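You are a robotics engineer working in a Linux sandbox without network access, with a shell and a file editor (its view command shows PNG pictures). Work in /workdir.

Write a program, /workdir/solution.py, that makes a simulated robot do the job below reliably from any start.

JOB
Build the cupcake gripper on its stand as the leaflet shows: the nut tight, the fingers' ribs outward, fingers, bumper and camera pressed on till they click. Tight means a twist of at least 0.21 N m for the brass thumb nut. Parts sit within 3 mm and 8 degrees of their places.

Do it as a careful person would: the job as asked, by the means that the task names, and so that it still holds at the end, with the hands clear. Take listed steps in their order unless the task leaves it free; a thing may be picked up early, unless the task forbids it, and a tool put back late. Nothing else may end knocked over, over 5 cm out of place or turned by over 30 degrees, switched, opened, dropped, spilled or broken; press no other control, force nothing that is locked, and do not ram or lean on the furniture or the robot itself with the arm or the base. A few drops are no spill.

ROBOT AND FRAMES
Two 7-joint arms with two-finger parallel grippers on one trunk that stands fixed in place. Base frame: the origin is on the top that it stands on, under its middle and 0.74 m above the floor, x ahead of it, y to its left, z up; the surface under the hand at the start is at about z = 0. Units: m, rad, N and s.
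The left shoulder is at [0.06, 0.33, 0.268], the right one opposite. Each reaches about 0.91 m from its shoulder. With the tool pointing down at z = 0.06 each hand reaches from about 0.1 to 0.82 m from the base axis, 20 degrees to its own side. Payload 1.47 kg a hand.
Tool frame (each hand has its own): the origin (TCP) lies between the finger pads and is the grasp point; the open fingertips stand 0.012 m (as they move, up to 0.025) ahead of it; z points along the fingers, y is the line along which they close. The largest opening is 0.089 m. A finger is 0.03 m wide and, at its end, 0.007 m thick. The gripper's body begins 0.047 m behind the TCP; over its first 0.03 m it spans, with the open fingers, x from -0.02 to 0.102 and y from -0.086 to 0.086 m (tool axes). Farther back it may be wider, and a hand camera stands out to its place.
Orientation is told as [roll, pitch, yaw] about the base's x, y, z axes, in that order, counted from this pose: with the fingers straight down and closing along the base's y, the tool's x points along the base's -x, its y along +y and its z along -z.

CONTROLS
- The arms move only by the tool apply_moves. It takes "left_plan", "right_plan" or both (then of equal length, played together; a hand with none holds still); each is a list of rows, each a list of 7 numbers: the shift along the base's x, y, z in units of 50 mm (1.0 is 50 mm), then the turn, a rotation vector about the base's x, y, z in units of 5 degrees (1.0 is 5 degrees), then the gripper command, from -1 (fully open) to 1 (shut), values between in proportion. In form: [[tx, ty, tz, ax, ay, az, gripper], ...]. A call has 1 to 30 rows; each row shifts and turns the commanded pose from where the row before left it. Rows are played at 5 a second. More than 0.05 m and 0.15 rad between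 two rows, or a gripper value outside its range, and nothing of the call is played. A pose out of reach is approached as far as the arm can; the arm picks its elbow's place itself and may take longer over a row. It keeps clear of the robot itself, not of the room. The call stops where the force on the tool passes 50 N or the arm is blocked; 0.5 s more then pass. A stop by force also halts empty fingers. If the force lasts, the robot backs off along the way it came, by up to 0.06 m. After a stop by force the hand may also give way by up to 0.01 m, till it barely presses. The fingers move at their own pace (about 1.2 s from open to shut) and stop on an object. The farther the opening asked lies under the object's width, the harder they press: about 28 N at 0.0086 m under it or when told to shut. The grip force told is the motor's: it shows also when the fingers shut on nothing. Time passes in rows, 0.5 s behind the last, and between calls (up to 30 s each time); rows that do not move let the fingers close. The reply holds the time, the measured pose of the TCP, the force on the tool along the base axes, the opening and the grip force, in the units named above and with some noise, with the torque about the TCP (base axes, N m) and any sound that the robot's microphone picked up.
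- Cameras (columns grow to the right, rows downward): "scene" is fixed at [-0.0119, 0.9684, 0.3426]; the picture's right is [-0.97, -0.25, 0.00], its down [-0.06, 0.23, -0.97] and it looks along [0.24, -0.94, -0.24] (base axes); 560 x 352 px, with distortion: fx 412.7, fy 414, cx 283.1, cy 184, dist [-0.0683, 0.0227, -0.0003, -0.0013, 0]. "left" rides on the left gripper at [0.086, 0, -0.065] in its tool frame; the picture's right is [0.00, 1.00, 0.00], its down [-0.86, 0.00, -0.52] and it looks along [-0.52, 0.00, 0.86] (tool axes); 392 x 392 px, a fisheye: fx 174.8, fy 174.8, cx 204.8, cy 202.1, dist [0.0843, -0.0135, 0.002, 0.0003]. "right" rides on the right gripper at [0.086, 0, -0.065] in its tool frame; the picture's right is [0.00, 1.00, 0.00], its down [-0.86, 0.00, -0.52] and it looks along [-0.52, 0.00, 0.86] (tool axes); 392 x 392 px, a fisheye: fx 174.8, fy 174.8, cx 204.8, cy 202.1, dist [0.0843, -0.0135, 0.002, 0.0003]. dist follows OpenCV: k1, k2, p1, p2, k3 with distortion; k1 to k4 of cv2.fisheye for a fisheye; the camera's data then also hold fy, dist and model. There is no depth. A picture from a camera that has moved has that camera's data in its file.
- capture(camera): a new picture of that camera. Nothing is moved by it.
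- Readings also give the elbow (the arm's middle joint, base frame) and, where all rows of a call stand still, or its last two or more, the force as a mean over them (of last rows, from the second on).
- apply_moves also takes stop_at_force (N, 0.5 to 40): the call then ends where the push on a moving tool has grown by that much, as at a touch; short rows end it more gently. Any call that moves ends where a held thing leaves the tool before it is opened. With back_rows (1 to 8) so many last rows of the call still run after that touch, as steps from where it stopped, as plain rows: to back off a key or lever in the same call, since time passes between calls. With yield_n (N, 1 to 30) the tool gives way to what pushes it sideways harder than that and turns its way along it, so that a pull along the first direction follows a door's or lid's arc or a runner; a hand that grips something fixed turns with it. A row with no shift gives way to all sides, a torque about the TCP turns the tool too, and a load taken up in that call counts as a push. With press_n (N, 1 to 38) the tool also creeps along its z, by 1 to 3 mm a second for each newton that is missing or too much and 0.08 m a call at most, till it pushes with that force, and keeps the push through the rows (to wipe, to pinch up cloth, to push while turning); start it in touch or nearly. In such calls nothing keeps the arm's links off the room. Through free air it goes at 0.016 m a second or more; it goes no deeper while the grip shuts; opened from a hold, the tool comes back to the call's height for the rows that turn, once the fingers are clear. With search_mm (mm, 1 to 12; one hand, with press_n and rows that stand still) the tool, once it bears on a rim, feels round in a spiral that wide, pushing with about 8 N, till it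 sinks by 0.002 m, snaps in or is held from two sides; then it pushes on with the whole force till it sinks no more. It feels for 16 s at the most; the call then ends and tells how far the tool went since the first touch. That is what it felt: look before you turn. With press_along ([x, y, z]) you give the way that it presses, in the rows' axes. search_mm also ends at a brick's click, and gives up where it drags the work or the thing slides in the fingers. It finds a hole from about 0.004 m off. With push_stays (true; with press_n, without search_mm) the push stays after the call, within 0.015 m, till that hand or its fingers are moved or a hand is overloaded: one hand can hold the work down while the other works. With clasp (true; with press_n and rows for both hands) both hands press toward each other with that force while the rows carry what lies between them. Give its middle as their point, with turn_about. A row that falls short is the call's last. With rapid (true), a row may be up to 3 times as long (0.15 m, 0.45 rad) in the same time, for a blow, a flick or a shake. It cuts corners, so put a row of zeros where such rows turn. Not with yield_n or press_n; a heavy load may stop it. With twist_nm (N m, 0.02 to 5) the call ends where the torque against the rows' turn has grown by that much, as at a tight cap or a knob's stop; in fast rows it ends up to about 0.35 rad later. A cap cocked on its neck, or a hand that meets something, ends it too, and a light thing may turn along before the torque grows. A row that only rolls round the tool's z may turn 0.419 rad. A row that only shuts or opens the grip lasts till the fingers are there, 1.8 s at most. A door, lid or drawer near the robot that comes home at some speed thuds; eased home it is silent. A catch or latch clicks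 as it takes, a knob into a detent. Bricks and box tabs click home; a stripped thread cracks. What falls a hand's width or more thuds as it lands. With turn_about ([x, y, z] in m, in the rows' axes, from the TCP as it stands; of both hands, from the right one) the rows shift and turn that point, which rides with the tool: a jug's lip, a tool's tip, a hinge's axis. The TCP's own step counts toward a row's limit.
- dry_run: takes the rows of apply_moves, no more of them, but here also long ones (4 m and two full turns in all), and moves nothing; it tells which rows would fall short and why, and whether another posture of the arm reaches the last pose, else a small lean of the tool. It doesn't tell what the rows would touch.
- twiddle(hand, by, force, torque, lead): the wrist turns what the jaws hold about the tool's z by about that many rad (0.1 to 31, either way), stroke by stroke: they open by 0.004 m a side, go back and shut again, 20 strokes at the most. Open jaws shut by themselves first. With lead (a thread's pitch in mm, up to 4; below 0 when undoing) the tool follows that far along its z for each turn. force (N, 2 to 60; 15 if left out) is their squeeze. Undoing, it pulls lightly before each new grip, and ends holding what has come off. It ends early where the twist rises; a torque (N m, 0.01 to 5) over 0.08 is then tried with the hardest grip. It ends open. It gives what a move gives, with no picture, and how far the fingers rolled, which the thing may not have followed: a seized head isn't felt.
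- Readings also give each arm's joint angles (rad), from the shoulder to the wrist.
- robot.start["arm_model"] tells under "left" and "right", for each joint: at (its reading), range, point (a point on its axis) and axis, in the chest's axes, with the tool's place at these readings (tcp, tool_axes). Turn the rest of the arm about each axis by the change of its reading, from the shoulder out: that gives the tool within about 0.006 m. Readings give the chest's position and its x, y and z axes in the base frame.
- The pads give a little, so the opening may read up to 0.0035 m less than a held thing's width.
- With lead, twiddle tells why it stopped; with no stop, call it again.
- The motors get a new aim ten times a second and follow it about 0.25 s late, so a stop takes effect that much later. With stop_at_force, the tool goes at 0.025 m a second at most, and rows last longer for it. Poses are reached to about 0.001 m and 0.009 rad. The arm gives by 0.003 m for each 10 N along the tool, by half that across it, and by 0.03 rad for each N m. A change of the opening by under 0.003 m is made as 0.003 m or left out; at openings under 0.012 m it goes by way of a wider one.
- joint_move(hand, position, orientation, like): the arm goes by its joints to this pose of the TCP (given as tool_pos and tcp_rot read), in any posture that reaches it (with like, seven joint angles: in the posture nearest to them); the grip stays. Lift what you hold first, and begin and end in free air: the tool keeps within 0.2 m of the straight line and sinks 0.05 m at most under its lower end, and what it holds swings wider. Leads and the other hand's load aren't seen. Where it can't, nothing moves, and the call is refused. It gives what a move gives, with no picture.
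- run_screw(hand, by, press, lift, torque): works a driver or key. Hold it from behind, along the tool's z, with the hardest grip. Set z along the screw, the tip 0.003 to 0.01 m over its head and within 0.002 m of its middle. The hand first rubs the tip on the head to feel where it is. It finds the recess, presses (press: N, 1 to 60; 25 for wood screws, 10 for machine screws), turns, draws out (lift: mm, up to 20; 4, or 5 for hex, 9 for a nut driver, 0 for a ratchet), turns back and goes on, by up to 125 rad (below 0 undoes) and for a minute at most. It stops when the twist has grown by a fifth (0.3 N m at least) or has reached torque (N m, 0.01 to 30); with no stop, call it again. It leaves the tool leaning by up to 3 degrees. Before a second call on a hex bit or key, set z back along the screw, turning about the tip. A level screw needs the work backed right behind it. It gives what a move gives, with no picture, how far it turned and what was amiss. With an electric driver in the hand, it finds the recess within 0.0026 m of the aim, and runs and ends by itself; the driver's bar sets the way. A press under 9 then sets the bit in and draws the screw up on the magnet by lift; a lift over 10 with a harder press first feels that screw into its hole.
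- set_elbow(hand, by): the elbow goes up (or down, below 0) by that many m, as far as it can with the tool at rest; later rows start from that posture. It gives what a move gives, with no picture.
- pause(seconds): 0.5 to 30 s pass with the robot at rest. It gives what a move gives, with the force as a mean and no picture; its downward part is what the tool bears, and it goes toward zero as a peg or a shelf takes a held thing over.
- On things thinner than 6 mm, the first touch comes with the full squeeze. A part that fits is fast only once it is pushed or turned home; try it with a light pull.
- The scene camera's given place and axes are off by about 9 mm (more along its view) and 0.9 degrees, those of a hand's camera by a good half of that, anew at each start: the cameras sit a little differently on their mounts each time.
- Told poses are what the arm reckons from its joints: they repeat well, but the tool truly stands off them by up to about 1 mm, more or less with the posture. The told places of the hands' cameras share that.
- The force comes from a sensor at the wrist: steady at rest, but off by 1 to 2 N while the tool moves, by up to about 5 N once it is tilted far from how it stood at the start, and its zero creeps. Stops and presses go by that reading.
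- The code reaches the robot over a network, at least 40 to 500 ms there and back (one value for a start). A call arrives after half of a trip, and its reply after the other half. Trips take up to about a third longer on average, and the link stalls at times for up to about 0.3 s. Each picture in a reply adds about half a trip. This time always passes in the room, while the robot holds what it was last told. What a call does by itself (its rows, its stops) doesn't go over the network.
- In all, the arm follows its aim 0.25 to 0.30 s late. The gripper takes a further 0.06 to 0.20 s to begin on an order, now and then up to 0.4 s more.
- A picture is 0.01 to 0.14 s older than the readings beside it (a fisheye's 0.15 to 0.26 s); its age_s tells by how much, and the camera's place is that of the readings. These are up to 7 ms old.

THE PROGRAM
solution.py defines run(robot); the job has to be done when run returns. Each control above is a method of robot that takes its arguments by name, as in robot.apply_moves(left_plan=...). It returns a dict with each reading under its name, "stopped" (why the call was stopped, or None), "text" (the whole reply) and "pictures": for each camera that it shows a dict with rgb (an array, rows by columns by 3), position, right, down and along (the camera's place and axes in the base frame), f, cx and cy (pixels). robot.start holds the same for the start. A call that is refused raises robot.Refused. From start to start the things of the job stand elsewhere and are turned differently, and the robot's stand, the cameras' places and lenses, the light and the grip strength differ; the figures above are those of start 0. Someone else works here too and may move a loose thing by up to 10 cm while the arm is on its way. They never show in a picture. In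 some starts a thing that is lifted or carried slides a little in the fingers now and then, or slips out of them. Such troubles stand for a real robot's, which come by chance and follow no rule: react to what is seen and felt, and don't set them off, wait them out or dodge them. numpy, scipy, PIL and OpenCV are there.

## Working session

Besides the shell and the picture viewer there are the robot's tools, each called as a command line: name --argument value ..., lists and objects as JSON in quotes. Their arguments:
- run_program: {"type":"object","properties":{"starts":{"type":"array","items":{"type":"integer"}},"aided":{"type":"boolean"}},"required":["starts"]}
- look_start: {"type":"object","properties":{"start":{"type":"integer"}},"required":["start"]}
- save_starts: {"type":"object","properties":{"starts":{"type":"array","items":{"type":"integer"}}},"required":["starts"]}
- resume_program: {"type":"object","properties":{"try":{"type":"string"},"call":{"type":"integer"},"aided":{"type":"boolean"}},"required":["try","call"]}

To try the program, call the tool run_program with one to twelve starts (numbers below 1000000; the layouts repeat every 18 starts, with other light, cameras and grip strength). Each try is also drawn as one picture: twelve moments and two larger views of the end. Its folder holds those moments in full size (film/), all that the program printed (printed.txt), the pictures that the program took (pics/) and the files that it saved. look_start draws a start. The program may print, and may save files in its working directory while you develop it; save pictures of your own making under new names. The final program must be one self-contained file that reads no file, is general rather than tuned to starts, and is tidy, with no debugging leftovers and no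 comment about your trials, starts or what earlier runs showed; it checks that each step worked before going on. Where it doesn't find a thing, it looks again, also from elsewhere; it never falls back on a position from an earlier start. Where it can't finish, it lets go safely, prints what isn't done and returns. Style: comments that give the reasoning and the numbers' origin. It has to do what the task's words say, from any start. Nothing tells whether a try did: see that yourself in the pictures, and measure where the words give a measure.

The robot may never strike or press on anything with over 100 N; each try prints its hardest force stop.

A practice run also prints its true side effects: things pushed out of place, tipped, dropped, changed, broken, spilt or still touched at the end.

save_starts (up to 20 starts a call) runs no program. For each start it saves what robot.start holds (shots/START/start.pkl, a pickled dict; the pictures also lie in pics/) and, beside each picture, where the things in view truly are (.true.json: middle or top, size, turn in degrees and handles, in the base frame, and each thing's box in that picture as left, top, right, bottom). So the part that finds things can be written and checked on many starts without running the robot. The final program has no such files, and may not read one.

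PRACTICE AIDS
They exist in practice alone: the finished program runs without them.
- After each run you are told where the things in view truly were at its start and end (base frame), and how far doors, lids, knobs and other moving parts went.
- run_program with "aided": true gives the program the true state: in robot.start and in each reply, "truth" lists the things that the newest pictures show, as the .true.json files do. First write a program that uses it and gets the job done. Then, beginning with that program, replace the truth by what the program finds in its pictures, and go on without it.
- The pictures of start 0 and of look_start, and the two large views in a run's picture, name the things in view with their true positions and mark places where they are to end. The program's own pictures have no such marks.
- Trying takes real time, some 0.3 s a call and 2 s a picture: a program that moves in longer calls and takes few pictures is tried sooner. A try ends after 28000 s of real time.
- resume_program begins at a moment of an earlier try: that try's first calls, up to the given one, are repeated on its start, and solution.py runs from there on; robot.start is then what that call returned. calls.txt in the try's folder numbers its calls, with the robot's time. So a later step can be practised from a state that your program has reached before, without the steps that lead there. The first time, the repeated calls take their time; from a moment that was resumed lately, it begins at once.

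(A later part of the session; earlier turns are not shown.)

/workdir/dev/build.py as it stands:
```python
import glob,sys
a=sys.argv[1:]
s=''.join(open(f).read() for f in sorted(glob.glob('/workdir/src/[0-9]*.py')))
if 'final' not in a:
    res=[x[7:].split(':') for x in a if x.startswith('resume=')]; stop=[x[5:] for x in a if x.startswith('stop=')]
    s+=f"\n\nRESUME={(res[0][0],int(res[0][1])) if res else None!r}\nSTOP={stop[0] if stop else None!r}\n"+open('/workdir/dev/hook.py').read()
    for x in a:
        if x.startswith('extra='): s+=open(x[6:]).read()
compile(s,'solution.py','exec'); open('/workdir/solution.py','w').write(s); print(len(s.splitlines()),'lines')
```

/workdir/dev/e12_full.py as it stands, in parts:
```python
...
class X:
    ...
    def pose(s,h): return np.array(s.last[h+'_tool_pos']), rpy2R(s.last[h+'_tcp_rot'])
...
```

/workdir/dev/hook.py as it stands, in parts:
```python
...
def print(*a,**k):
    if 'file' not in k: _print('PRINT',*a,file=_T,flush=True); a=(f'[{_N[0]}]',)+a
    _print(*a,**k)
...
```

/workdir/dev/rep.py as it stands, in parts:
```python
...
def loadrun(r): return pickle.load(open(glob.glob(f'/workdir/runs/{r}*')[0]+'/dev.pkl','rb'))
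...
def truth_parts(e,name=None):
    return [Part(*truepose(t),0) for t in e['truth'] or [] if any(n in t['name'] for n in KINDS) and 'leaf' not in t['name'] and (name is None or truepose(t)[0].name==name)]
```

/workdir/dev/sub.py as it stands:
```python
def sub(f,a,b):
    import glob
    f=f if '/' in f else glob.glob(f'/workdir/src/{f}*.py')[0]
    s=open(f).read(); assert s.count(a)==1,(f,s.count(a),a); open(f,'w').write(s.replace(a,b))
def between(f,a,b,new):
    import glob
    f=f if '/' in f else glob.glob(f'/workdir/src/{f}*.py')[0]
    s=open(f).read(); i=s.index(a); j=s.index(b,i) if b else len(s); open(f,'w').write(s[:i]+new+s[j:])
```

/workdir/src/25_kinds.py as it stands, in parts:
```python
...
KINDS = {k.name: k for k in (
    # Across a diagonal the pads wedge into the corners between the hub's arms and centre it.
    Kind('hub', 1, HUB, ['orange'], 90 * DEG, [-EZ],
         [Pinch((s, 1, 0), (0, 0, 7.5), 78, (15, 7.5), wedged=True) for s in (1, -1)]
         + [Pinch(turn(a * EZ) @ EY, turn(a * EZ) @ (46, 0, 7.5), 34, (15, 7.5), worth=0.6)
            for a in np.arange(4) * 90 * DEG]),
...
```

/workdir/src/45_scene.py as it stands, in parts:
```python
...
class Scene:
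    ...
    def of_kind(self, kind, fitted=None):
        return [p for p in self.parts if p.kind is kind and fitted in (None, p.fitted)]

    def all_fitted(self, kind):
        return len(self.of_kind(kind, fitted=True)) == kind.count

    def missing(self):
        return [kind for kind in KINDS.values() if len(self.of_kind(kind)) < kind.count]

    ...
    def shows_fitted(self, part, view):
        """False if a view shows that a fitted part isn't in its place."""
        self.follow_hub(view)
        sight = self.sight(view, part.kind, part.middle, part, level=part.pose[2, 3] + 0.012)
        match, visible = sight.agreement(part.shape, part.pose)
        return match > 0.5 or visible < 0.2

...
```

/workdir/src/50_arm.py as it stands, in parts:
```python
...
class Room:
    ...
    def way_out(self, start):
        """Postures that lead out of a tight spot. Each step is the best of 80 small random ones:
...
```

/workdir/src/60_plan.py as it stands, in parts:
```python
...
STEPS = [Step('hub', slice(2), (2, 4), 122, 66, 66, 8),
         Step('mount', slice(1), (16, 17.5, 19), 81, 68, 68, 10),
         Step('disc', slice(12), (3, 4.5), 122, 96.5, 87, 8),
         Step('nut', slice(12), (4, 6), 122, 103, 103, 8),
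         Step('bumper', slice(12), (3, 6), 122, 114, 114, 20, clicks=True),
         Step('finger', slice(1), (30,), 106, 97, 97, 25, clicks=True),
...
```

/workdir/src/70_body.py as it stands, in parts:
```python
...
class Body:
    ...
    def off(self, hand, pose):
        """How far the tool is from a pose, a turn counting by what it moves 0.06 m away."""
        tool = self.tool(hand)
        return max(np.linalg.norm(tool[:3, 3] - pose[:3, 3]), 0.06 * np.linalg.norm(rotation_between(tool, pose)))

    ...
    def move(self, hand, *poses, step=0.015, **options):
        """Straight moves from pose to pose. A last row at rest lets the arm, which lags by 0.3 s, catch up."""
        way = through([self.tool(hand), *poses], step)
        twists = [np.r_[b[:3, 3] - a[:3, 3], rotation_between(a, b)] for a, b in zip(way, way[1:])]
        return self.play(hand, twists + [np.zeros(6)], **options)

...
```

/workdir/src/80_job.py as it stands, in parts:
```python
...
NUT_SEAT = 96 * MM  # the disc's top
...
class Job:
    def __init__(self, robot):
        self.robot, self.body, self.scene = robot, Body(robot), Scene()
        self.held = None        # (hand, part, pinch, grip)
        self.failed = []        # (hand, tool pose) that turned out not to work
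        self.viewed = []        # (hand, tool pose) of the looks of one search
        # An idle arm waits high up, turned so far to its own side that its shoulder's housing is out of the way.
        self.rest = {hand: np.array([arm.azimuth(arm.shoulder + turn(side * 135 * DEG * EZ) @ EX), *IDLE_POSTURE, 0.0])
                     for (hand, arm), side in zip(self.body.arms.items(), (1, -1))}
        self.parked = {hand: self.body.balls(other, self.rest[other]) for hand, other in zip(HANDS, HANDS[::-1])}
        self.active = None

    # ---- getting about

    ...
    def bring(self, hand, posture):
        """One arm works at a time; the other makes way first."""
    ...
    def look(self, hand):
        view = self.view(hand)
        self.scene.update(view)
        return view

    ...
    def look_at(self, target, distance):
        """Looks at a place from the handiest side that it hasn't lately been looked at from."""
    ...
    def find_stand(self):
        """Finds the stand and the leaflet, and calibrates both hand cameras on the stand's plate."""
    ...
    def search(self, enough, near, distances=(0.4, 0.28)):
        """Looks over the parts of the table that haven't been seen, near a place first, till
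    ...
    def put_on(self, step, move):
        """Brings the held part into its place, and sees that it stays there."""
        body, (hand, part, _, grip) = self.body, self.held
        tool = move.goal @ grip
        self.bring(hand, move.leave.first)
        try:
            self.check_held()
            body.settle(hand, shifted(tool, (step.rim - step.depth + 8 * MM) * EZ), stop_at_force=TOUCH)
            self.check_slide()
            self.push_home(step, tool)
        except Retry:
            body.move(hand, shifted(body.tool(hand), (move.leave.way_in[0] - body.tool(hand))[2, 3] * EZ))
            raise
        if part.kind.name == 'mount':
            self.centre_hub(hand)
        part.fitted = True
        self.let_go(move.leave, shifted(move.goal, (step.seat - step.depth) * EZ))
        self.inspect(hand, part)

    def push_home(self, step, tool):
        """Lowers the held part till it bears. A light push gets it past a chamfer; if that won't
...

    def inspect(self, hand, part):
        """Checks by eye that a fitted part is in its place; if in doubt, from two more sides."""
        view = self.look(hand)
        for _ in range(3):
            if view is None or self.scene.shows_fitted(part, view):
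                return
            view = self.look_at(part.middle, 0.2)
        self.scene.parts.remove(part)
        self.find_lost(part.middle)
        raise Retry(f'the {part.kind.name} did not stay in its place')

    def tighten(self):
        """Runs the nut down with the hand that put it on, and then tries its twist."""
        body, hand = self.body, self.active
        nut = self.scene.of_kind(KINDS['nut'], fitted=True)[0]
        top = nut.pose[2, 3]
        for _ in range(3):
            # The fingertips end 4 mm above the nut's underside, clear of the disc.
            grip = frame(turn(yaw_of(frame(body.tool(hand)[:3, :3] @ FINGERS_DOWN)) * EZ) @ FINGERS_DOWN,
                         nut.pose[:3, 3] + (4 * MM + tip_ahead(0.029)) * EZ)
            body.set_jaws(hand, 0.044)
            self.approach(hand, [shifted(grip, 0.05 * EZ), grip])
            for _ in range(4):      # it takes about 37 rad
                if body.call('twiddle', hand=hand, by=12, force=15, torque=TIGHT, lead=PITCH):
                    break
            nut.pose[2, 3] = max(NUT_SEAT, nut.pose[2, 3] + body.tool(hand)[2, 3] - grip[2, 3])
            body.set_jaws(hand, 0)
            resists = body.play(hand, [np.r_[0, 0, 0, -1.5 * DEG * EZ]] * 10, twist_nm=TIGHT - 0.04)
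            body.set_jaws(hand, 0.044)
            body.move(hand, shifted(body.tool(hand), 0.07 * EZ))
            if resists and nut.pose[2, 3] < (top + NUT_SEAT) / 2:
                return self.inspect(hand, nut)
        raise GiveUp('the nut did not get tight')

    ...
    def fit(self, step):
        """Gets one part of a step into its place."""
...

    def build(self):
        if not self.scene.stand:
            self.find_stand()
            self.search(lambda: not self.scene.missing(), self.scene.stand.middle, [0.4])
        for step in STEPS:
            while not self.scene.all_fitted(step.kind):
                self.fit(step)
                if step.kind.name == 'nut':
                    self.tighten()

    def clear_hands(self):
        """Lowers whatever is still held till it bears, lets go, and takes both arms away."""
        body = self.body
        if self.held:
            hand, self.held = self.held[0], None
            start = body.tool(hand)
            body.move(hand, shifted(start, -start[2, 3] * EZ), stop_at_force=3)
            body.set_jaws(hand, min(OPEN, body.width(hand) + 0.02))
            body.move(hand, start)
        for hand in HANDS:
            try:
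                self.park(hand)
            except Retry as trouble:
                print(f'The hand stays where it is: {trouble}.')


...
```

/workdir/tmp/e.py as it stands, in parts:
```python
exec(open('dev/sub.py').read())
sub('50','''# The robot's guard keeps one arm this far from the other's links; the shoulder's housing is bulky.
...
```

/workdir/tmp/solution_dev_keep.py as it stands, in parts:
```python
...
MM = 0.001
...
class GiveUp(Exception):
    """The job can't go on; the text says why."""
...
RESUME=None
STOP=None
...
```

```bash
cd /workdir; cat src/25_kinds.py src/35_fit.py
```

```text
class Pinch:
    """A way to take a part: the line that the jaws close along, a point on it between the
    pads, the width, and the half sizes of the patch of the part that the pads may bear on."""

    def __init__(self, axis, point, width, patch, reads=None, worth=1.0, wedged=False, shut=0):
        self.axis, self.point, self.width = unit(axis), np.array(point) * MM, width * MM
        self.reads = (reads or width) * MM      # the opening that is told while it is held
        self.worth, self.wedged, self.shut = worth, wedged, shut * MM       # shut: the opening to ask for
        across = unit(np.cross(self.axis, EZ)) if abs(self.axis[2]) < 0.9 else EX
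        grid = np.array(list(itertools.product(np.linspace(-1, 1, 9), repeat=2))) * patch * MM
        self.patch = grid @ np.array([across, np.cross(across, self.axis)])


def round_pinches(height, width, half_length, reads=None):
    """Across a round part, every 15 degrees."""
    return [Pinch(turn(a * EZ) @ EY, (0, 0, height), width, (0.5, half_length), reads)
            for a in np.arange(0, 180, 15) * DEG]


class Kind:
    """A kind of part. Its rests are the frames in which it can lie on a level top, the
    upright one first; `laid_out` are directions of it that may point down when it is laid out."""

    def __init__(self, name, count, shape, paints, period, laid_out, pinches):
        self.name, self.count, self.shape, self.paints = name, count, shape, paints
        self.period, self.pinches = period, pinches      # it looks the same turned by period; 0: round
        self.skin = shape.skin(5 * MM)
        weights = [p.hull.volume for p in shape.pieces]
        self.mass_centre = np.average([p.middle for p in shape.pieces], axis=0, weights=weights)
        self.rests = self.stable_frames()
        self.usual = [self.rest_of(frame(levelling(down))) for down in laid_out]

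    def stable_frames(self):
        """A face of the hull is a rest where any tilt of up to 15 degrees lifts the centre of mass."""
        arms, downs = self.shape.corners - self.mass_centre, [-EZ]
        reversible = len({p.paint for p in self.shape.pieces}) == 1 and self.name != 'bumper'
        too_flat = self.shape.corners[:, 2].max() < self.shape.radius / 2       # to stay on its edge
        tilts = np.array([turn(by * DEG * turn(a * EZ) @ EX) @ -EZ
                          for a in np.arange(0, 360, 10) * DEG for by in (0.5, 15)])
        for down in ConvexHull(arms).equations[:, :3]:
            if self.period == 0:
                down = np.array([np.hypot(down[0], down[1]), 0, down[2]])
                steady = abs(down[2]) < 0.01 or abs(down[2]) > 0.99
            else:
                steady = (arms @ (tilts @ levelling(down)).T).max(0).min() > (arms @ down).max()
            if steady and not too_flat and not (reversible and down[2] > 0.9) \
                    and max(down @ d for d in downs) < 0.98:
                downs.append(down)
        rots = [levelling(d) for d in downs]
        return [frame(r, (0, 0, -(self.shape.corners @ r[2]).min())) for r in rots]

    def rest_of(self, pose):
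        downs = np.array([r[2, :3] for r in self.rests])
        if self.period == 0:
            return int(np.argmin(abs(downs[:, 2] - pose[2, 2])))
        return int(np.argmax(downs @ pose[2, :3]))

    def twin(self, pose, old):
        """Of the poses that look the same as one, the nearest to an older one."""
        angle = rotation_between(pose, old) @ pose[:3, 2]
        return pose @ flat(0, 0, angle - (wrap(angle, self.period) if self.period else 0))

    def lying(self, rest, spot, yaw, level=0.0):
        """Its frame in a rest, with its middle over a spot."""
        pose = flat(0, 0, yaw, level) @ self.rests[rest]
        return shifted(pose, [*(spot[:2] - carried(pose, self.shape.middle)[0, :2]), 0])


KINDS = {k.name: k for k in (
    # Across a diagonal the pads wedge into the corners between the hub's arms and centre it.
    Kind('hub', 1, HUB, ['orange'], 90 * DEG, [-EZ],
         [Pinch((s, 1, 0), (0, 0, 7.5), 78, (15, 7.5), wedged=True) for s in (1, -1)]
         + [Pinch(turn(a * EZ) @ EY, turn(a * EZ) @ (46, 0, 7.5), 34, (15, 7.5), worth=0.6)
            for a in np.arange(4) * 90 * DEG]),
    Kind('mount', 4, MOUNT, ['white'], 360 * DEG, [-EZ],
         [Pinch(EY, (0, 0, 21), 23.5, (13, 8)), Pinch(EX, (0, 0, 34), 12, (4, 3.5), worth=0.4),
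          Pinch(EX, (-2.75, 0, 18.5), 50.5, (4, 4), worth=0.5), Pinch(EZ, (0, 0, 19), 38, (6, 4), worth=0.6)]),
    Kind('disc', 1, DISC, ['red'], 0, [-EZ], round_pinches(4.5, 56, 4.5)),
    Kind('nut', 1, NUT, ['brass'], 0, [-EZ],
         round_pinches(11, 29.2, 5) + [Pinch(EZ, (0, 0, 8), 16, (7, 7), worth=0.7)]),
    Kind('bumper', 1, BUMPER, ['green'], 0, [-EZ],
         round_pinches(8.5, 32, 8.5) + [Pinch(EZ, (0, 0, 8.5), 17, (10, 10), worth=0.7)]),
    # The fingers' rubber gives by 6 mm in the grip. Lengthwise a finger bends, so the jaws stop short.
    Kind('finger', 4, FINGER, ['blue', 'cool'], 360 * DEG, [EY, -EY],
         [Pinch(EY, (-3, 0, 42), 20, (8, 18), reads=14), Pinch(EX, (0, 0, 7), 24, (12, 6), reads=18),
          Pinch((1, 0, 0.12), (-3, 0, 34), 18, (10, 12), reads=12.5, worth=0.5),
          Pinch(EZ, (-8, 0, 38.5), 77.5, (4, 10), reads=66, worth=0.1, shut=64)]),
    Kind('camera', 1, CAMERA, ['black', 'grey'], 0, [EX],
         round_pinches(18.5, 24, 18) + [Pinch(EZ, (0, 0, 21.5), 43, (6, 6), worth=0.5)]))}


class Part(Thing):
    """A part of the job, as far as it is known."""

    def __init__(self, kind, pose, seen_from):
        super().__init__(kind.shape, pose)
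        self.kind, self.seen_from = kind, seen_from      # how far off the camera was
        self.fitted = False
        self.handled = False        # then it may lie in any rest
        self.slides = 0             # how often it was seen to have slid in the jaws
        self.sights = []            # the best near picture of it where it lies, if there is one

    def apart(self, pose):
        """How far a corner of it would move at most, if it took another pose."""
        return np.linalg.norm(carried(self.pose, self.shape.corners) - carried(pose, self.shape.corners), axis=1).max()


# --------------------------------------------------------------------------
# Finding a shape's pose: draw it, and move it till it covers its paint in the pictures
# --------------------------------------------------------------------------

class Sight:
    """One picture's evidence for some paints around a place. Pixels don't count where another
    thing could hide the shape (it reaches above `level`) or be taken for it."""

    def __init__(self, view, centre, half, paints, others, level=0.0, size=None):
        pixel = np.linalg.norm(centre - view.eye) / view.data['f']
        self.patch = Patch(view, centre, half, size or int(np.clip(2.4 * half / pixel, 48, 128)))
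        self.paints, self.softness = paints, 0.9 * pixel / self.patch.step
        self.evidence = np.dstack([self.patch.evidence(p) for p in paints])
        free = self.patch.shown & ~self.patch.cover(view.own, 2 * MM + 2 * pixel)

        def disturbs(paint):
            alike = 'grey' if paint in GREYS else paint
            return lambda piece, top: top > level + 3 * MM or shows_as(piece.paint, alike)
        self.free = np.dstack([free & ~self.patch.cover(others, 0.5 * MM + 1.5 * pixel, disturbs(p))
                               for p in paints]).astype(np.float32)
        self.weight = self.free
        if 'white' in paints and level == 0:
            # A white face in shade looks just like a shadow on the table, so dark pixels hardly count.
            light = self.patch.rgb.mean(-1, keepdims=True)
            self.weight = self.free * (1 - 0.85 * ramp(light / (np.median(light) + 1e-3), 0.9, 0.7) * (1 - self.evidence))

    def drawn(self, shape, pose):
        return blurred(self.patch.draw(shape, pose, self.paints), self.softness)

    def misfit(self, shape, pose):
        return self.weight * (self.drawn(shape, pose) - self.evidence)

    def agreement(self, shape, pose, strict=False):
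        """How well the shape covers its paint (1 at best), and which share of it can be seen.
        If strict, dark pixels don't get the benefit of the doubt."""
        drawn, weight = self.drawn(shape, pose), self.free if strict else self.weight
        near = weight * (blurred(drawn.max(-1), 3 * MM / self.patch.step) > 0.05)[..., None]
        both = (near * drawn * self.evidence).sum()
        return (2 * both / ((near * (drawn ** 2 + self.evidence ** 2)).sum() + 1e-6),
                (weight * drawn).sum() / (drawn.sum() + 1e-6))

    def best_shift(self, shape, pose):
        """The pose moved over the table to where it covers most paint, and what it gains."""
        reach = self.patch.size // 4
        gain = np.pad(self.weight * (2 * self.evidence - 1), ((reach, reach), (reach, reach), (0, 0)))
        scores = cv2.matchTemplate(gain, self.patch.draw(shape, pose, self.paints), cv2.TM_CCORR)
        row, col = np.unravel_index(scores.argmax(), scores.shape)
        middle, eye = carried(pose, shape.middle), self.patch.view.eye
        ray = self.patch.points(*(self.patch.spots(middle)[0] + (col - reach, row - reach))) - eye
        return shifted(pose, eye + ray * (middle[0, 2] - eye[2]) / ray[2] - middle[0]), scores.max()


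ON_TABLE = np.eye(6)[[0, 1, 5]]     # freedoms as (shift, turn): along x and y, about z


def refine(sights, shape, pose, freedoms=ON_TABLE):
    """Gauss-Newton steps on the misfit, first widely blurred. Gives the pose and its cost."""
    step = 0.7 * max(s.patch.step for s in sights)
    scaled = freedoms * step * np.repeat([1, 1.5 / shape.radius], 3)

    def moved(start, amounts):
        twist, middle = amounts @ scaled, carried(start, shape.middle)[0]
        return frame(turn(twist[3:]), middle + twist[:3]) @ shifted(start, -middle)

    def misfit(at, blur):
        return np.concatenate([blurred(s.misfit(shape, at), blur).ravel() for s in sights])

    for blur in (2.5, 0.7):
        error = misfit(pose, blur)
        for _ in range(8):
            slopes = np.array([misfit(moved(pose, a), blur) - misfit(moved(pose, -a), blur)
                               for a in np.eye(len(scaled))]) / 2
            normal = slopes @ slopes.T
            amounts = -np.linalg.solve(normal + (0.003 * normal.max() + 1e-6) * np.eye(len(scaled)), slopes @ error)
            trial = moved(pose, amounts.clip(-5, 5))
            trial_error = misfit(trial, blur)
            if trial_error @ trial_error >= error @ error:
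                break
            pose, error = trial, trial_error
            if abs(amounts).max() < 0.08:
                break
    return pose, float(error @ error)


def freedoms_of(kind, pose):
    return ON_TABLE[:2] if kind.period == 0 and abs(pose[2, 2]) > 0.9 else ON_TABLE


def identify(sights, kind, spot, rests, level=0.0):
    """The best pose of a part near a spot, over the given rests and all turns, and its cost."""
    trials = []
    for rest in rests:
        on_end = abs(kind.rests[rest][2, 2]) > 0.9
        period = kind.period if on_end and kind.period < 6 else 360 * DEG
        for yaw in np.arange(0, max(period, 0.01), 15 * DEG):
            pose, gain = sights[0].best_shift(kind.shape, kind.lying(rest, spot, yaw, level))
            trials.append((-gain, rest, yaw, pose))
    chosen = []
    for _, rest, yaw, pose in sorted(trials, key=lambda t: t[0]):
        rivals = [y for r, y, _ in chosen if r == rest]
        if len(rivals) < (3 if len(rests) < 3 else 2) and all(abs(wrap(yaw - y)) > 50 * DEG for y in rivals):
            chosen.append((rest, yaw, pose))
    return min((refine(sights, kind.shape, pose, freedoms_of(kind, pose)) for _, _, pose in chosen),
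               key=lambda result: result[1])
```

```bash
cd /workdir; export OMP_NUM_THREADS=1; cat > tmp/pp.py <<'EOF'
exec(open('dev/rep.py').read())
D=loadrun('024_start47'); print(D.keys()); 
for e in D['log']:
    if e['n']>850:
        print(e['n'],[(p.kind.name[:3],*(p.middle*1000).round().astype(int).tolist()) for p in truth_parts(e) if p.kind.name in('finger','bumper','camera')])
EOF
python3 tmp/pp.py; ls runs/024_start47 runs/024_start47/film; cat dev/hook.py
```

```text
dict_keys(['log', 'states', 'end'])
851 [('bum', 262, 7, 122), ('cam', 443, -193, 12), ('fin', 225, -61, 36), ('fin', 292, 37, 136), ('fin', 232, 38, 148), ('fin', 232, -23, 136)]
857 [('bum', 262, 7, 122), ('cam', 443, -193, 12), ('fin', 225, -61, 36), ('fin', 292, 37, 136), ('fin', 232, 38, 136), ('fin', 232, -23, 136)]
861 [('bum', 262, 7, 122), ('cam', 443, -193, 12), ('fin', 225, -61, 36), ('fin', 292, 37, 136), ('fin', 232, 38, 136), ('fin', 232, -23, 136)]
863 [('bum', 262, 7, 122), ('cam', 443, -193, 12), ('fin', 225, -61, 36), ('fin', 292, 37, 136), ('fin', 232, 38, 136), ('fin', 232, -23, 136)]
865 [('bum', 262, 7, 122), ('cam', 443, -193, 12), ('fin', 225, -61, 36), ('fin', 292, 37, 136), ('fin', 232, 38, 136), ('fin', 232, -23, 136)]
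867 [('bum', 262, 7, 122), ('cam', 443, -193, 12), ('fin', 225, -61, 36), ('fin', 292, 37, 136), ('fin', 232, 38, 136), ('fin', 232, -23, 136)]
869 [('bum', 262, 7, 122), ('cam', 443, -193, 12), ('fin', 225, -61, 36), ('fin', 292, 37, 136), ('fin', 232, 38, 136), ('fin', 232, -23, 136)]
871 [('bum', 262, 7, 122), ('cam', 443, -193, 12), ('fin', 225, -61, 36), ('fin', 292, 37, 136), ('fin', 232, 38, 136), ('fin', 232, -23, 136)]
873 [('bum', 262, 7, 122), ('cam', 443, -193, 12), ('fin', 225, -61, 36), ('fin', 292, 37, 136), ('fin', 232, 38, 136), ('fin', 232, -23, 136)]
875 [('bum', 262, 7, 122), ('cam', 443, -193, 12), ('fin', 225, -61, 36), ('fin', 292, 37, 136), ('fin', 232, 38, 136), ('fin', 232, -23, 136)]
877 [('bum', 262, 7, 122), ('cam', 443, -193, 12), ('fin', 225, -61, 36), ('fin', 292, 37, 136), ('fin', 232, 38, 136), ('fin', 232, -23, 136)]
882 [('bum', 262, 7, 122), ('cam', 443, -193, 12), ('fin', 225, -61, 36), ('fin', 292, 37, 136), ('fin', 232, 38, 136), ('fin', 232, -23, 136)]
892 [('bum', 262, 7, 122), ('cam', 443, -193, 12), ('fin', 262, -253, 78), ('fin', 292, 37, 136), ('fin', 232, 38, 136), ('fin', 231, -23, 136)]
897 [('bum', 262, 7, 122), ('cam', 443, -193, 12), ('fin', 260, -257, 14), ('fin', 292, 37, 136), ('fin', 232, 38, 136), ('fin', 231, -23, 136)]
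902 [('bum', 262, 7, 122), ('cam', 443, -193, 12), ('fin', 260, -257, 14), ('fin', 292, 37, 136), ('fin', 232, 38, 136), ('fin', 231, -23, 136)]
913 [('bum', 262, 7, 122), ('cam', 443, -193, 12), ('fin', 260, -257, 14), ('fin', 292, 37, 136), ('fin', 232, 38, 136), ('fin', 231, -23, 136)]
921 [('bum', 262, 7, 122), ('cam', 443, -193, 12), ('fin', 201, -200, 84), ('fin', 292, 37, 136), ('fin', 232, 38, 136), ('fin', 231, -23, 136)]
926 [('bum', 262, 7, 122), ('cam', 443, -193, 12), ('fin', 201, -201, 38), ('fin', 292, 37, 136), ('fin', 232, 38, 136), ('fin', 231, -23, 136)]
935 [('bum', 262, 7, 122), ('cam', 443, -193, 12), ('fin', 201, -201, 38), ('fin', 292, 37, 136), ('fin', 232, 38, 136), ('fin', 231, -23, 136)]
945 [('bum', 262, 7, 122), ('cam', 443, -193, 12), ('fin', 291, -22, 148), ('fin', 292, 37, 136), ('fin', 232, 38, 136), ('fin', 231, -23, 136)]
952 [('bum', 262, 7, 122), ('cam', 443, -193, 12), ('fin', 292, -23, 136), ('fin', 292, 37, 136), ('fin', 232, 38, 136), ('fin', 232, -23, 136)]
964 [('bum', 262, 7, 122), ('cam', 443, -193, 12), ('fin', 292, -23, 136), ('fin', 292, 37, 136), ('fin', 232, 38, 136), ('fin', 232, -23, 136)]
973 [('bum', 262, 7, 122), ('cam', 420, -140, 70), ('fin', 292, -23, 136), ('fin', 292, 37, 136), ('fin', 232, 38, 136), ('fin', 232, -23, 136)]
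978 [('bum', 262, 7, 122), ('cam', 421, -141, 22), ('fin', 292, -23, 136), ('fin', 292, 37, 136), ('fin', 232, 38, 136), ('fin', 232, -23, 136)]
988 [('bum', 262, 7, 122), ('cam', 421, -141, 22), ('fin', 292, -23, 136), ('fin', 292, 37, 136), ('fin', 232, 38, 136), ('fin', 232, -23, 136)]
998 [('bum', 262, 7, 122), ('cam', 262, -73, 80), ('fin', 292, -23, 136), ('fin', 292, 37, 136), ('fin', 232, 38, 136), ('fin', 232, -23, 136)]
1004 [('bum', 262, 7, 122), ('cam', 262, -72, 62), ('fin', 292, -23, 136), ('fin', 292, 37, 136), ('fin', 232, 38, 136), ('fin', 232, -23, 136)]
runs/024_start47:
calls.txt
dev.pkl
film
film.png
pics
printed.txt
solution.py
trace.txt

runs/024_start47/film:
00_0s.png
01_52s.png
02_110s.png
03_177s.png
04_276s.png
05_495s.png
06_772s.png
07_981s.png
08_1208s.png
09_1498s.png
10_1843s.png
11_2188s.png


# ======== development hook ========
import pickle, time, traceback, json, os
_T=open('trace.txt','w'); _LOG=[]; _N=[0]; _STATES={}; _J=[None]; _T0=time.process_time()
def _tr(*a):
    print(*a,file=_T,flush=True)
class _Wrap:
    def __init__(s,r): s._r=r; s.start=r.start; s.Refused=r.Refused; s.truth=r.start.get('truth')
    def __getattr__(s,name):
        f=getattr(s._r,name)
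        def g(**k):
            _N[0]+=1
            try: r=f(**k)
            except s.Refused as e:
                _N[0]-=1; _tr(_N[0],name,'REFUSED',e,k.get('hand'),np.round(k.get('position',0),3),np.round(k.get('like',0),2)); raise
            if name=='capture':
                s.truth=r.get('truth'); _tr(_N[0],'capture',k['camera']); return r
            h=k.get('hand') or ('left' if 'left_plan' in k else 'right')
            o={a:b for a,b in k.items() if 'plan' not in a and a not in('hand','position','orientation','like')}
            if h+'_plan' in k:
                P=np.array(k[h+'_plan']); o['n']=len(P); o['d']=(P[:,:3].sum(0)*50).round(1).tolist(); o['g']=round(float(P[0,6]),2)
            if 'like' in k: o['dq']=round(float(abs(np.array(k['like'])-r[h+'_joint angles']).max()),2); o['q']=np.round(r[h+'_joint angles'],1).tolist()
            ex=[l.replace('the force on the tool changed by as much as was asked','FORCE').split('; the commanded')[0][:150] for l in r['text'].split('\n') if not l.startswith(('left_','right_','chest','time_s')) and 'joints allow' not in l]
            if h+'_tool_pos' in r:
                _tr(_N[0],name[:5],h[0],' '.join(f'{a[:6]}={b}' for a,b in o.items()),'p',(np.array(r[h+'_tool_pos'])*1000).round(1).tolist(),'r',np.degrees(r[h+'_tcp_rot']).round(1).tolist(),'F',r[h+'_contact_force'],'Tz',r[h+'_ft_torque'][2],'w',round(r[h+'_width']*1000,1),r[h+'_grasp_force'],*ex)
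            else: _tr(_N[0],name,ex)
            return r
        return g
def _state(j):
    s=j.scene; b=j.body
    return pickle.loads(pickle.dumps(dict(stand=s.stand and s.stand.pose,leaflet=s.leaflet and s.leaflet.pose,board=s.board and s.board.pose,seen=s.seen,bare=s.bare,
        parts=[(p.kind.name,{k:v for k,v in vars(p).items() if k not in('kind','shape','sights')}) for p in s.parts],
        held=j.held and (j.held[0],j.held[1].kind.name,j.held[1].kind.pinches.index(j.held[2]),j.held[3]),
        body={k:v for k,v in vars(b).items() if k not in('robot','arms','reading')},reading={k:v for k,v in b.reading.items() if k not in('pictures',)},
        job={k:v for k,v in vars(j).items() if k not in('robot','body','scene','held')},start={k:j.robot.start[k] for k in('arm_model','chest position','chest axes')})))
def _restore(j,st):
    s=j.scene
    s.stand,s.leaflet,s.board=[None if st[k] is None else Thing(S,st[k]) for k,S in(('stand',STAND),('leaflet',LEAFLET),('board',BOARD))]
    s.seen,s.bare=st['seen'].copy(),st['bare'].copy(); s.parts=[]
    for n,d in st['parts']:
        p=Part(KINDS[n],d['pose'],0); vars(p).update(d); s.parts.append(p)
    vars(j.body).update(st['body']); j.body.reading=st['reading']; vars(j).update(st['job'])
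    h=st['held']; j.held=h and (h[0],Part(KINDS[h[1]],np.eye(4),0),KINDS[h[1]].pinches[h[2]],h[3])
def _after(cls,name,fn):
    old=getattr(cls,name)
    def new(self,*a,**k):
        r=old(self,*a,**k); fn(self,r,*a,**k); return r
    setattr(cls,name,new)
def _before(cls,name,fn):
    old=getattr(cls,name)
    def new(self,*a,**k):
        fn(self,*a,**k); return old(self,*a,**k)
    setattr(cls,name,new)
def _ps(p): return f"{p.kind.name}@{(p.middle*1000).round(1).tolist()} y{yaw_of(p.pose)/DEG:.0f} r{p.kind.rest_of(p.pose)} d{p.seen_from:.2f}"
def _err(p,truth):
    T=[t for t in truth or [] if t['name'].endswith(p.kind.name) or (p.kind.name in('hub','disc','nut') and p.kind.name in t['name'])]
    if not T: return ''
    t=min(T,key=lambda t:np.linalg.norm(t['centre']-p.middle))
    return f" truth{((t['centre']-p.middle)*1000).round(1).tolist()} yaw{t['yaw']} tilt{t['tilt']}"
def _saw(b,v,hand,picture=None):
    j=_J[0]; _LOG.append(dict(n=_N[0],hand=hand,pic=v.data,state=_state(j),truth=j.robot.truth))
_after(Body,'view',_saw)
def _held_err(j,v,hand):
    if j.held:
        h,p,_,g=j.held; q=Part(p.kind,j.body.tool(h)@inverse(g),0); _tr('    HELD',_ps(q),'tilt%.0f'%(np.arccos(q.pose[2,2].clip(-1,1))/DEG),_err(q,j.robot.truth))
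_after(Body,'view',lambda b,v,hand,picture=None:_held_err(_J[0],v,hand))
_old_update=Scene.update
def _update(s,v):
    was={p:p.pose for p in s.parts}; t=time.process_time(); _old_update(s,v); truth=_J[0].robot.truth
    for p in was:
        if p not in s.parts: _tr('    - lost',_ps(p))
    for p in s.parts:
        if p not in was: _tr('    + new',_ps(p),_err(p,truth))
        elif was[p] is not p.pose and (p.seen_from<0.2 or np.linalg.norm(p.pose-was[p])>0.3): _tr('    ~',_ps(p),'by %.1f'%(1000*np.linalg.norm(carried(p.pose,p.shape.corners)-carried(was[p],p.shape.corners),axis=1).max()),_err(p,truth))
    if time.process_time()-t>4: _tr('    update %.1fs'%(time.process_time()-t))
Scene.update=_update
def _chosen(j,r,step):
    p,m=r; lean=np.arccos(-m.take.tool[2,2].clip(-1,1))/DEG
    _tr(f"CHOSE {_ps(p)} {m.take.hand} pinch{p.kind.pinches.index(m.pinch)} lean{lean:.0f} open{m.take.opening*1000:.0f} cost{m.take.cost:.1f}/{m.leave.cost:.1f} final={m.final} goal{(m.goal[:3,3]*1000).round(1).tolist()} cpu{time.process_time()-_T0:.0f}")
_after(Job,'choose',_chosen)
def _mark(j,step):
    _STATES[_N[0]]=_state(j); _tr('STATE',_N[0],step.kind.name)
_before(Job,'choose',_mark)
_after(Job,'find_stand',lambda j,r:_tr('STAND',(j.scene.stand.pose[:2,3]*1000).round(1),round(yaw_of(j.scene.stand.pose)/DEG,1),'bias',(j.body.bias['left']*1000).round(1),'corr',[(c[:3,3]*1000).round(1).tolist() for c in j.body.correction.values()],'leaflet',j.scene.leaflet and j.scene.leaflet.pose[:2,3].round(3),'board',j.scene.board and j.scene.board.pose[:2,3].round(3)))
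_after(Scene,'shows_fitted',lambda s,r,part,view:_tr('INSPECT',r,_ps(part),np.round(np.array(s.sight(view,part.kind,part.middle,part,level=part.pose[2,3]+0.012).agreement(part.shape,part.pose),float),2),_err(part,_J[0].robot.truth),'hub',_ps(s.of_kind(KINDS['hub'],True)[0]),_err(s.of_kind(KINDS['hub'],True)[0],_J[0].robot.truth)))
_print=print
def print(*a,**k):
    if 'file' not in k: _print('PRINT',*a,file=_T,flush=True); a=(f'[{_N[0]}]',)+a
    _print(*a,**k)
_old_init=Job.__init__
def _init(j,robot):
    st=None
    if RESUME:
        st=pickle.load(open(f'/workdir/runs/{RESUME[0]}/dev.pkl','rb'))['states'][RESUME[1]]; robot.start.update(st['start']); _N[0]=RESUME[1]
    _old_init(j,robot); _J[0]=j
    if st: _restore(j,st)
Job.__init__=_init
if STOP:
    def _stop(j,step):
        if step.kind.name==STOP: raise GiveUp('dev stop')
    _before(Job,'fit',_stop)
_run=run
def run(robot):
    try: _run(_Wrap(robot))
    except Exception: print(traceback.format_exc()[-1500:])
    finally:
        print('calls',_N[0],'pics',len(_LOG),'cpu %.0f'%(time.process_time()-_T0)); pickle.dump(dict(log=_LOG,states=_STATES,end=_state(_J[0])),open('dev.pkl','wb'))
```

```bash
cd /workdir; export OMP_NUM_THREADS=1; cat > tmp/ed.py <<'EOF'
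exec(open('dev/sub.py').read())
sub('80','''        self.inspect(hand, part)

    def push_home''','''        self.inspect(part, self.look(hand))

    def push_home''')
sub('80','''    def inspect(self, hand, part):
        """Checks by eye that a fitted part is in its place; if in doubt, from two more sides."""
        view = self.look(hand)
        for _ in range(3):
            if view is None or self.scene.shows_fitted(part, view):
                return
            view = self.look_at(part.middle, 0.2)
''','''    def inspect(self, part, view):
        """Checks by eye that a fitted part is in its place; if in doubt, from two more sides."""
        for others_left in (2, 1, 0):
            if view is None or self.scene.shows_fitted(part, view):
                return
            view = self.look_at(part.middle, 0.2) if others_left else None
''')
sub('80',"return self.inspect(hand, nut)","return self.inspect(nut, self.look(hand))")
between('80','    def build(self):','    def clear_hands','''    def survey(self):
        self.find_stand()
        self.search(lambda: not self.scene.missing(), self.scene.stand.middle, [0.4])

    def assemble(self):
        """Takes the leaflet's steps in their order, as far as they aren't done."""
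        for step in STEPS:
            while not self.scene.all_fitted(step.kind):
                self.fit(step)
                if step.kind.name == 'nut':
                    self.tighten()

    def still_holds(self):
        """A last look at the parts that stand out, in case later work has knocked one off."""
        self.viewed.clear()
        bumper = self.scene.of_kind(KINDS['bumper'], fitted=True)
        view = self.look_at(bumper[0].middle, 0.22)
        try:
            for part in bumper + self.scene.of_kind(KINDS['finger'], fitted=True):
                self.inspect(part, view)
        except Retry as trouble:
            print(f'Trying again: {trouble}.')
            return False
        return True

    def build(self):
        self.survey()
        for _ in range(3):
            self.assemble()
            if self.still_holds():
                return
        raise GiveUp('parts keep coming off')

''')
EOF
python3 tmp/ed.py; python3 - <<'EOF'
s=open('/workdir/dev/hook.py').read()
s=s.replace("if STOP:\n","if RESUME: Job.survey=lambda j:None\nif STOP:\n")
open('/workdir/dev/hook.py','w').write(s)
EOF
python3 dev/build.py; sed -n '/def survey/,/def clear_hands/p' src/80_job.py | tail -12; cat src/30_view.py | sed -n 60,157p
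```

```text
2257 lines
            return False
        return True

    def build(self):
        self.survey()
        for _ in range(3):
            self.assemble()
            if self.still_holds():
                return
        raise GiveUp('parts keep coming off')

    def clear_hands(self):
    def __init__(self, view, centre, half, size, level=False):
        self.view, self.centre, self.size, self.step = view, np.array(centre), size, 2 * half / size
        along = -EZ if level else unit(centre - view.eye)
        right = EX if level else unit(np.cross(view.pose[:3, 1], along))
        self.axes = np.column_stack([right, np.cross(along, right), along])
        self.foot = (self.centre - view.eye) @ self.axes
        rows, cols = np.indices((size, size))
        self.rgb, self.shown = view.colours(self.points(cols, rows))

    def points(self, cols, rows):
        offsets = (np.stack([cols, rows], -1) - (self.size - 1) / 2) * self.step
        return self.centre + offsets @ self.axes[:, :2].T

    def spots(self, points):
        """Columns and rows of points; those that aren't in front are left out."""
        rays = (points - self.view.eye) @ self.axes
        rays = rays[rays[:, 2] > 0.02 * self.foot[2]]
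        return (rays[:, :2] * self.foot[2] / rays[:, 2:] - self.foot[:2]) / self.step + (self.size - 1) / 2

    def fill(self, image, points, colour, zoom=1):
        spots = (self.spots(points) + 0.5) * zoom - 0.5
        if len(spots) > 2:
            outline = cv2.convexHull(np.round(spots.clip(-2e4, 2e4) * 16).astype(np.int32))
            cv2.fillConvexPoly(image, outline, colour, shift=4)

    def cover(self, things, margin, counts=lambda piece, top: True):
        """The mask of what the things' pieces hide, widened by a margin. They are drawn from
        low to high, so a piece that doesn't count clears the mask where it lies over others."""
        mask = np.zeros((self.size, self.size), np.uint8)
        outlines = [(carried(thing.pose, piece.dots), piece) for thing in things for piece in thing.shape.pieces]
        for points, piece in sorted(outlines, key=lambda outline: outline[0][:, 2].max()):
            self.fill(mask, points, int(counts(piece, points[:, 2].max())))
        return cv2.distanceTransform(1 - mask, cv2.DIST_L2, 3) * self.step <= margin

    def draw(self, shape, pose, paints):
        """Which share of each pixel shows each paint of a shape (drawn three times as fine)."""
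        image = np.zeros((3 * self.size, 3 * self.size, len(paints)), np.uint8)
        eye = (self.view.eye - pose[:3, 3]) @ pose[:3, :3]
        for piece in sorted(shape.pieces, key=lambda p: -np.linalg.norm(p.middle - eye)):
            self.fill(image, carried(pose, piece.corners), [255 * shows_as(piece.paint, p) for p in paints], 3)
        small = cv2.resize(image, (self.size, self.size), interpolation=cv2.INTER_AREA)
        return small.reshape(self.size, self.size, -1).astype(np.float32) / 255

    def evidence(self, paint):
        """How surely each pixel shows a paint, from 0 to 1."""
        rgb = self.rgb / self.view.table
        # In a glint on brass the red is cut off (at 230 to 255); it is really about as strong as the green.
        glint = (self.rgb[..., 0] > 220) & (self.rgb[..., 2] < 0.7 * self.rgb[..., 1])
        rgb[glint, 0] = rgb[glint, :2].max(-1)
        light = rgb.mean(-1)
        tint = (rgb[..., 0] - rgb[..., 1] + 1j * (rgb[..., 2] - rgb[..., 1])) / (light + 0.02)
        if paint == 'table':
            return ramp(abs(tint - GREY / 5), 0.2, 0.12) * ramp(light, 0.3, 0.45)
        if paint in TINTS:
            share = tint / TINTS[paint][0]      # 0 on the table, 1 on the paint
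            off_hue = abs(np.angle(share)) / DEG - TINTS[paint][1]
            found = ramp(share.real, 0.25, 0.75) * ramp(off_hue, 6, -6) * ramp(light, 0.15, 0.3)
            if paint == 'brass':
                # In a stronger glint the green is cut off too; a grey as bright would have 1.2 times
                # as much blue. Where it is all white, it counts as far as it borders on brass.
                red, green, blue = self.rgb.transpose(2, 0, 1)
                washed = green > np.maximum(215, 0.94 * red)
                found = np.maximum(found, washed * (blue < 0.93 * green) * ramp(rgb[..., 2] - 1.16 * rgb[..., 1], 0, -0.3))
                found = np.maximum(found, ndimage.binary_propagation(found > 0.5, mask=washed | (found > 0.5)) & washed)
            return found
        # Glare greys the table too, by up to half: grey counts from the table's own nearby.
        share = tint / GREY
        bare = self.shown & (abs(share - 0.2) < 0.45) & (light > 0.6)
        reach = 0.015 / self.step
        glare = blurred(bare * share.real, reach) / (blurred(bare, reach) + 0.02)
        grey = ramp((share.real - glare) / (1 - glare), 0.3, 0.75) * ramp(abs(np.angle(share)) / DEG, 55, 40)
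        dark = ramp(light, 0.45, 0.3)       # near black the hue is noise; no shadow is as dark
        if paint == 'cool':
            return np.maximum(grey, dark)
        not_blue = ramp(share.real, 2.3, 1.7)       # the fingers' blue lies on beyond grey
        if paint == 'white':
            return not_blue * grey * ramp(light, 0.5, 0.75)
        return not_blue * np.maximum(grey * (ramp(light, 0.95, 0.7) if paint == 'black' else 1), dark)


# A paint's tint is red less green and (imaginary) blue less green, over the mean of the
# three, with the table's colour as 1, 1, 1. With it, the degrees that its hue may stray.
TINTS = {'orange': (0.49 - 0.43j, 23), 'red': (1.1 + 0.02j, 22), 'green': (-0.79 - 0.51j, 35),
         'blue': (-0.57 + 0.62j, 35), 'brass': (0.06 - 0.62j, 23)}
GREY = -0.165 + 0.21j
GREYS = ('white', 'metal', 'black')


def shows_as(paint, sought):
    return paint in {'grey': GREYS, 'cool': (*GREYS, 'blue')}.get(sought, (sought,))


def ramp(value, none, full):
    return np.clip((value - none) / (full - none), 0, 1).astype(np.float32)


def blurred(image, sigma):
    return cv2.GaussianBlur(image.astype(np.float32), (0, 0), sigma).reshape(image.shape)
```

```bash
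cd /workdir; export OMP_NUM_THREADS=1; cat > tmp/ed.py <<'EOF'
exec(open('dev/sub.py').read())
between('80','    def assemble(self):','    def clear_hands','''    def assemble(self):
        """Takes the leaflet's steps in their order, as far as they aren't done."""
        for step in STEPS:
            while not self.scene.all_fitted(step.kind):
                self.fit(step)
            if step.kind.name == 'nut' and not self.tight:
                self.tighten()

    def look_over(self):
        """A last look at the parts that stand out, in case later work has knocked one off."""
        self.viewed.clear()
        parts = [part for name in ('bumper', 'finger') for part in self.scene.of_kind(KINDS[name], fitted=True)]
        view = self.look_at(parts[0].middle, 0.22)
        for part in parts:
            self.inspect(part, view)

    def build(self):
        self.survey()
        for _ in range(4):
            try:
                self.assemble()
                return self.look_over()
            except Retry as trouble:
                print(f'Trying again: {trouble}.')
        raise GiveUp('the gripper would not stay together')

''')
sub('80','''        self.active = None

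''','''        self.active = None      # the hand that is at work
        self.last_visit = None  # by which the latest part was put on
        self.tight = False

''')
sub('80','''        part.fitted = True
''','''        part.fitted, self.last_visit = True, move.leave
''')
sub('80','''        """Runs the nut down with the hand that put it on, and then tries its twist."""
        body, hand = self.body, self.active
        nut = self.scene.of_kind(KINDS['nut'], fitted=True)[0]
        top = nut.pose[2, 3]
''','''        """Runs the nut down with the hand that put it on, and then tries its twist."""
        body, visit, hand = self.body, self.last_visit, self.last_visit.hand
        nut = self.scene.of_kind(KINDS['nut'], fitted=True)[0]
        if body.off(hand, visit.way_out[-1]) > 0.02:
            self.bring(hand, visit.last)
''')
sub('80','''            if resists and nut.pose[2, 3] < (top + NUT_SEAT) / 2:
                return self.inspect(nut, self.look(hand))
''','''            if resists and nut.pose[2, 3] < NUT_SEAT + 3.5 * MM:      # it is put on 7 mm above its seat
                self.inspect(nut, self.look(hand))
                self.tight = True
                return
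''')
EOF
python3 tmp/ed.py; sed -i "s/if k not in('robot','body','scene','held')}/if k not in('robot','body','scene','held','last_visit')}/" dev/hook.py; python3 dev/build.py; for r in 48 49 51 52; do grep -A12 -m1 "twidd" runs/026_start$r/trace.txt | grep -v "^    ~" | cut -c1-20,45-260 | head -9; done
```

```text
2259 lines
221 twidd r by=12 fo.25 p [360.0, 91.7, 129.3] r [-0.5, -0.1, 77.9] F [0.1, 0.0, 0.0] Tz 0.0 w 44.5 0.0 fingers rolled: 12.008 strokes: 5
222 twidd r by=12 fo.25 p [360.1, 93.3, 126.8] r [0.1, 0.1, 110.4] F [0.2, -0.2, -0.2] Tz 0.0 w 44.5 0.0 fingers rolled: 12.008 strokes: 5
223 twidd r by=12 fo.25 p [360.5, 91.8, 123.8] r [0.7, 0.1, 142.3] F [0.3, -0.4, -0.2] Tz 0.01 w 44.5 0.0 fingers rolled: 12.008 strokes: 5
224 twidd r by=12 fo.25 p [360.9, 93.1, 123.1] r [0.0, -0.4, -122.8] F [0.3, -0.1, -0.3] Tz 0.01 w 44.5 0.1 fingers rolled: 2.199 strokes: 3 stopped: the twist at the wrist rose to the torque asked for
225 apply r n=3 d=[060.9, 93.1, 123.1] r [0.0, -0.4, -122.8] F [0.1, -0.2, 0.0] Tz 0.01 w 27.9 27.9
226 apply r twist_=00] g=1.0 p [360.9, 93.1, 123.1] r [-0.1, -0.4, -123.7] F [-0.2, -0.1, 0.0] Tz -0.2 w 27.9 28.3 stopped in row 2 (right hand): the torque grew by the amount asked
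227 apply r n=3 d=[0360.9, 93.1, 123.1] r [0.0, -0.4, -123.2] F [0.1, -0.2, 0.0] Tz 0.01 w 44.5 0.0
228 apply r n=6 d=[0[360.7, 92.7, 193.6] r [-0.1, -0.3, -123.2] F [0.2, -0.2, -0.2] Tz 0.0 w 44.5 0.1
229 capture right
243 twidd l by=12 fo.25 p [339.5, -29.6, 129.8] r [-0.2, 0.1, -13.1] F [-0.3, -0.4, 0.2] Tz -0.01 w 42.9 0.1 fingers rolled: 12.008 strokes: 5
244 twidd l by=12 fo.25 p [340.2, -29.6, 127.4] r [0.4, 0.6, 19.1] F [-0.2, -0.1, 0.2] Tz -0.01 w 42.9 0.0 fingers rolled: 12.008 strokes: 5
245 twidd l by=12 fo.25 p [340.0, -29.7, 125.3] r [1.0, 0.3, 51.6] F [-0.4, 0.0, 0.2] Tz 0.0 w 42.9 0.1 fingers rolled: 12.008 strokes: 5
246 twidd l by=12 fo.25 p [339.8, -29.9, 124.5] r [0.0, -0.7, 131.9] F [-0.4, 0.0, 0.3] Tz -0.01 w 42.9 0.1 fingers rolled: 2.304 strokes: 3 stopped: the twist at the wrist rose to the torque asked for
247 apply l n=3 d=[039.8, -30.0, 124.5] r [0.1, -0.7, 131.9] F [-0.6, -0.1, 0.6] Tz 0.01 w 28.5 26.9
248 apply l twist_=00] g=1.0 p [339.8, -30.0, 124.5] r [0.1, -0.7, 131.3] F [-0.3, 0.0, 0.8] Tz -0.11 w 28.5 27.3 stopped in row 2 (left hand): the torque grew by the amount asked
249 apply l n=3 d=[0339.9, -30.0, 124.4] r [0.1, -0.7, 131.8] F [-0.4, 0.0, 0.6] Tz -0.01 w 43.5 0.0
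250 apply l n=6 d=[0[339.6, -29.8, 194.7] r [0.1, -0.7, 131.8] F [-0.1, -0.1, 0.5] Tz -0.02 w 43.5 0.1
251 capture left
281 twidd l by=12 fo.25 p [402.2, -134.4, 129.4] r [-0.2, -0.4, -13.2] F [0.0, -0.4, 0.2] Tz -0.03 w 43.5 0.1 fingers rolled: 12.008 strokes: 5
282 twidd l by=12 fo.25 p [402.7, -134.1, 128.1] r [-0.6, 0.0, 18.8] F [0.1, -0.5, 0.4] Tz -0.03 w 42.8 0.0 fingers rolled: 12.008 strokes: 5
283 twidd l by=12 fo.25 p [402.7, -133.9, 126.8] r [-1.3, 0.8, 50.8] F [-0.3, -0.5, 0.3] Tz -0.03 w 42.8 0.1 fingers rolled: 12.008 strokes: 5
284 twidd l by=12 fo.25 p [402.6, -134.2, 125.9] r [-0.3, 1.2, 94.3] F [-0.1, -0.4, 0.2] Tz -0.03 w 42.8 0.0 fingers rolled: 1.972 strokes: 4 stopped: the twist at the wrist rose to the torque asked for
285 apply l n=3 d=[002.6, -134.2, 125.9] r [-0.3, 1.2, 94.3] F [0.0, -0.8, 0.3] Tz -0.09 w 28.4 27.4
286 apply l twist_=00] g=1.0 p [402.6, -134.3, 125.9] r [-0.3, 1.2, 93.0] F [0.2, -0.5, 0.4] Tz -0.24 w 28.4 28.4 stopped in row 3 (left hand): the torque grew by the amount asked
287 apply l n=3 d=[0402.6, -134.3, 125.9] r [-0.3, 1.2, 93.6] F [-0.1, -0.2, 0.3] Tz -0.03 w 43.5 0.1
288 apply l n=6 d=[0[403.3, -134.3, 196.1] r [-0.3, 1.2, 93.6] F [0.0, -0.3, 0.6] Tz -0.03 w 43.5 0.0
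289 capture left
274 twidd r by=12 fo.25 p [339.1, -180.6, 130.7] r [0.5, 0.2, 46.9] F [-0.3, -0.4, 0.0] Tz 0.0 w 42.9 0.1 fingers rolled: 12.008 strokes: 5
275 twidd r by=12 fo.25 p [339.4, -180.0, 128.8] r [0.6, -0.5, 79.1] F [-0.4, -0.1, -0.2] Tz -0.01 w 42.9 0.0 fingers rolled: 12.008 strokes: 5
276 twidd r by=12 fo.25 p [339.1, -180.0, 126.2] r [0.2, -1.1, 111.3] F [-0.6, -0.1, 0.1] Tz -0.02 w 42.9 0.0 fingers rolled: 12.008 strokes: 5
277 twidd r by=12 fo.25 p [339.4, -180.5, 126.3] r [-1.1, -0.4, -145.4] F [-0.2, -0.3, 0.0] Tz -0.01 w 42.9 0.1 fingers rolled: 2.199 strokes: 4 stopped: the twist at the wrist rose to the torque asked for
278 apply r n=3 d=[039.4, -180.5, 126.3] r [-1.1, -0.4, -145.4] F [-0.1, -0.3, 0.1] Tz -0.04 w 29.7 27.6
279 apply r twist_=00] g=1.0 p [339.3, -180.5, 126.3] r [-1.0, -0.4, -145.9] F [-0.3, 0.8, -0.2] Tz -0.14 w 29.7 28.0 stopped in row 2 (right hand): the torque grew by the amount asked
280 apply r n=3 d=[0339.3, -180.5, 126.2] r [-1.0, -0.4, -145.8] F [-0.2, -0.2, -0.2] Tz -0.01 w 43.6 0.1
281 apply r n=6 d=[0[339.0, -180.6, 195.8] r [-1.0, -0.4, -145.8] F [-0.4, -0.5, -0.1] Tz -0.01 w 43.6 0.0
282 capture right
```

```bash
cd /workdir; python3 - <<'EOF'
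import glob,re
out=[]
for f in sorted(glob.glob('runs/02[0346]_*/trace.txt')):
    L=[l for l in open(f) if ' twidd ' in l]
    if not L: continue
    r=[float(re.search(r'rolled: ([\d.]+)',l).group(1)) for l in L]; z=float(re.search(r' p \[.*?, .*?, (.*?)\]',L[-1]).group(1))
    out.append('%.0f/%.1f%s'%(sum(r),z,'' if 'torque asked' in L[-1] else '!'+L[-1][-80:]))
print(' '.join(out))
EOF
grep -h "twist_" runs/02[0346]_*/trace.txt | grep -o "stopped in row [0-9]*" | sort | uniq -c; grep -h "twist_" runs/02[0346]_*/trace.txt | grep -vc stopped
```

```text
38/124.4 38/122.0 39/122.5 38/122.0 38/124.3 39/124.9 38/124.0 39/122.2 39/124.6 37/123.2 38/122.4 38/121.8 39/125.1 38/125.8 38/123.6 39/121.3 38/121.7 38/123.1 38/122.2 38/122.5 38/122.4 39/121.5 39/122.0 39/122.7 38/122.1 38/121.9 38/125.3 39/128.2 38/124.0 38/124.2 38/122.4 38/121.7 38/123.1 38/124.5 38/125.9 38/126.3 39/124.6 38/126.2 39/121.9 38/121.9 38/124.7 38/121.7 38/121.4 38/124.8
     14 stopped in row 2
     29 stopped in row 3
      1 stopped in row 8
2
```

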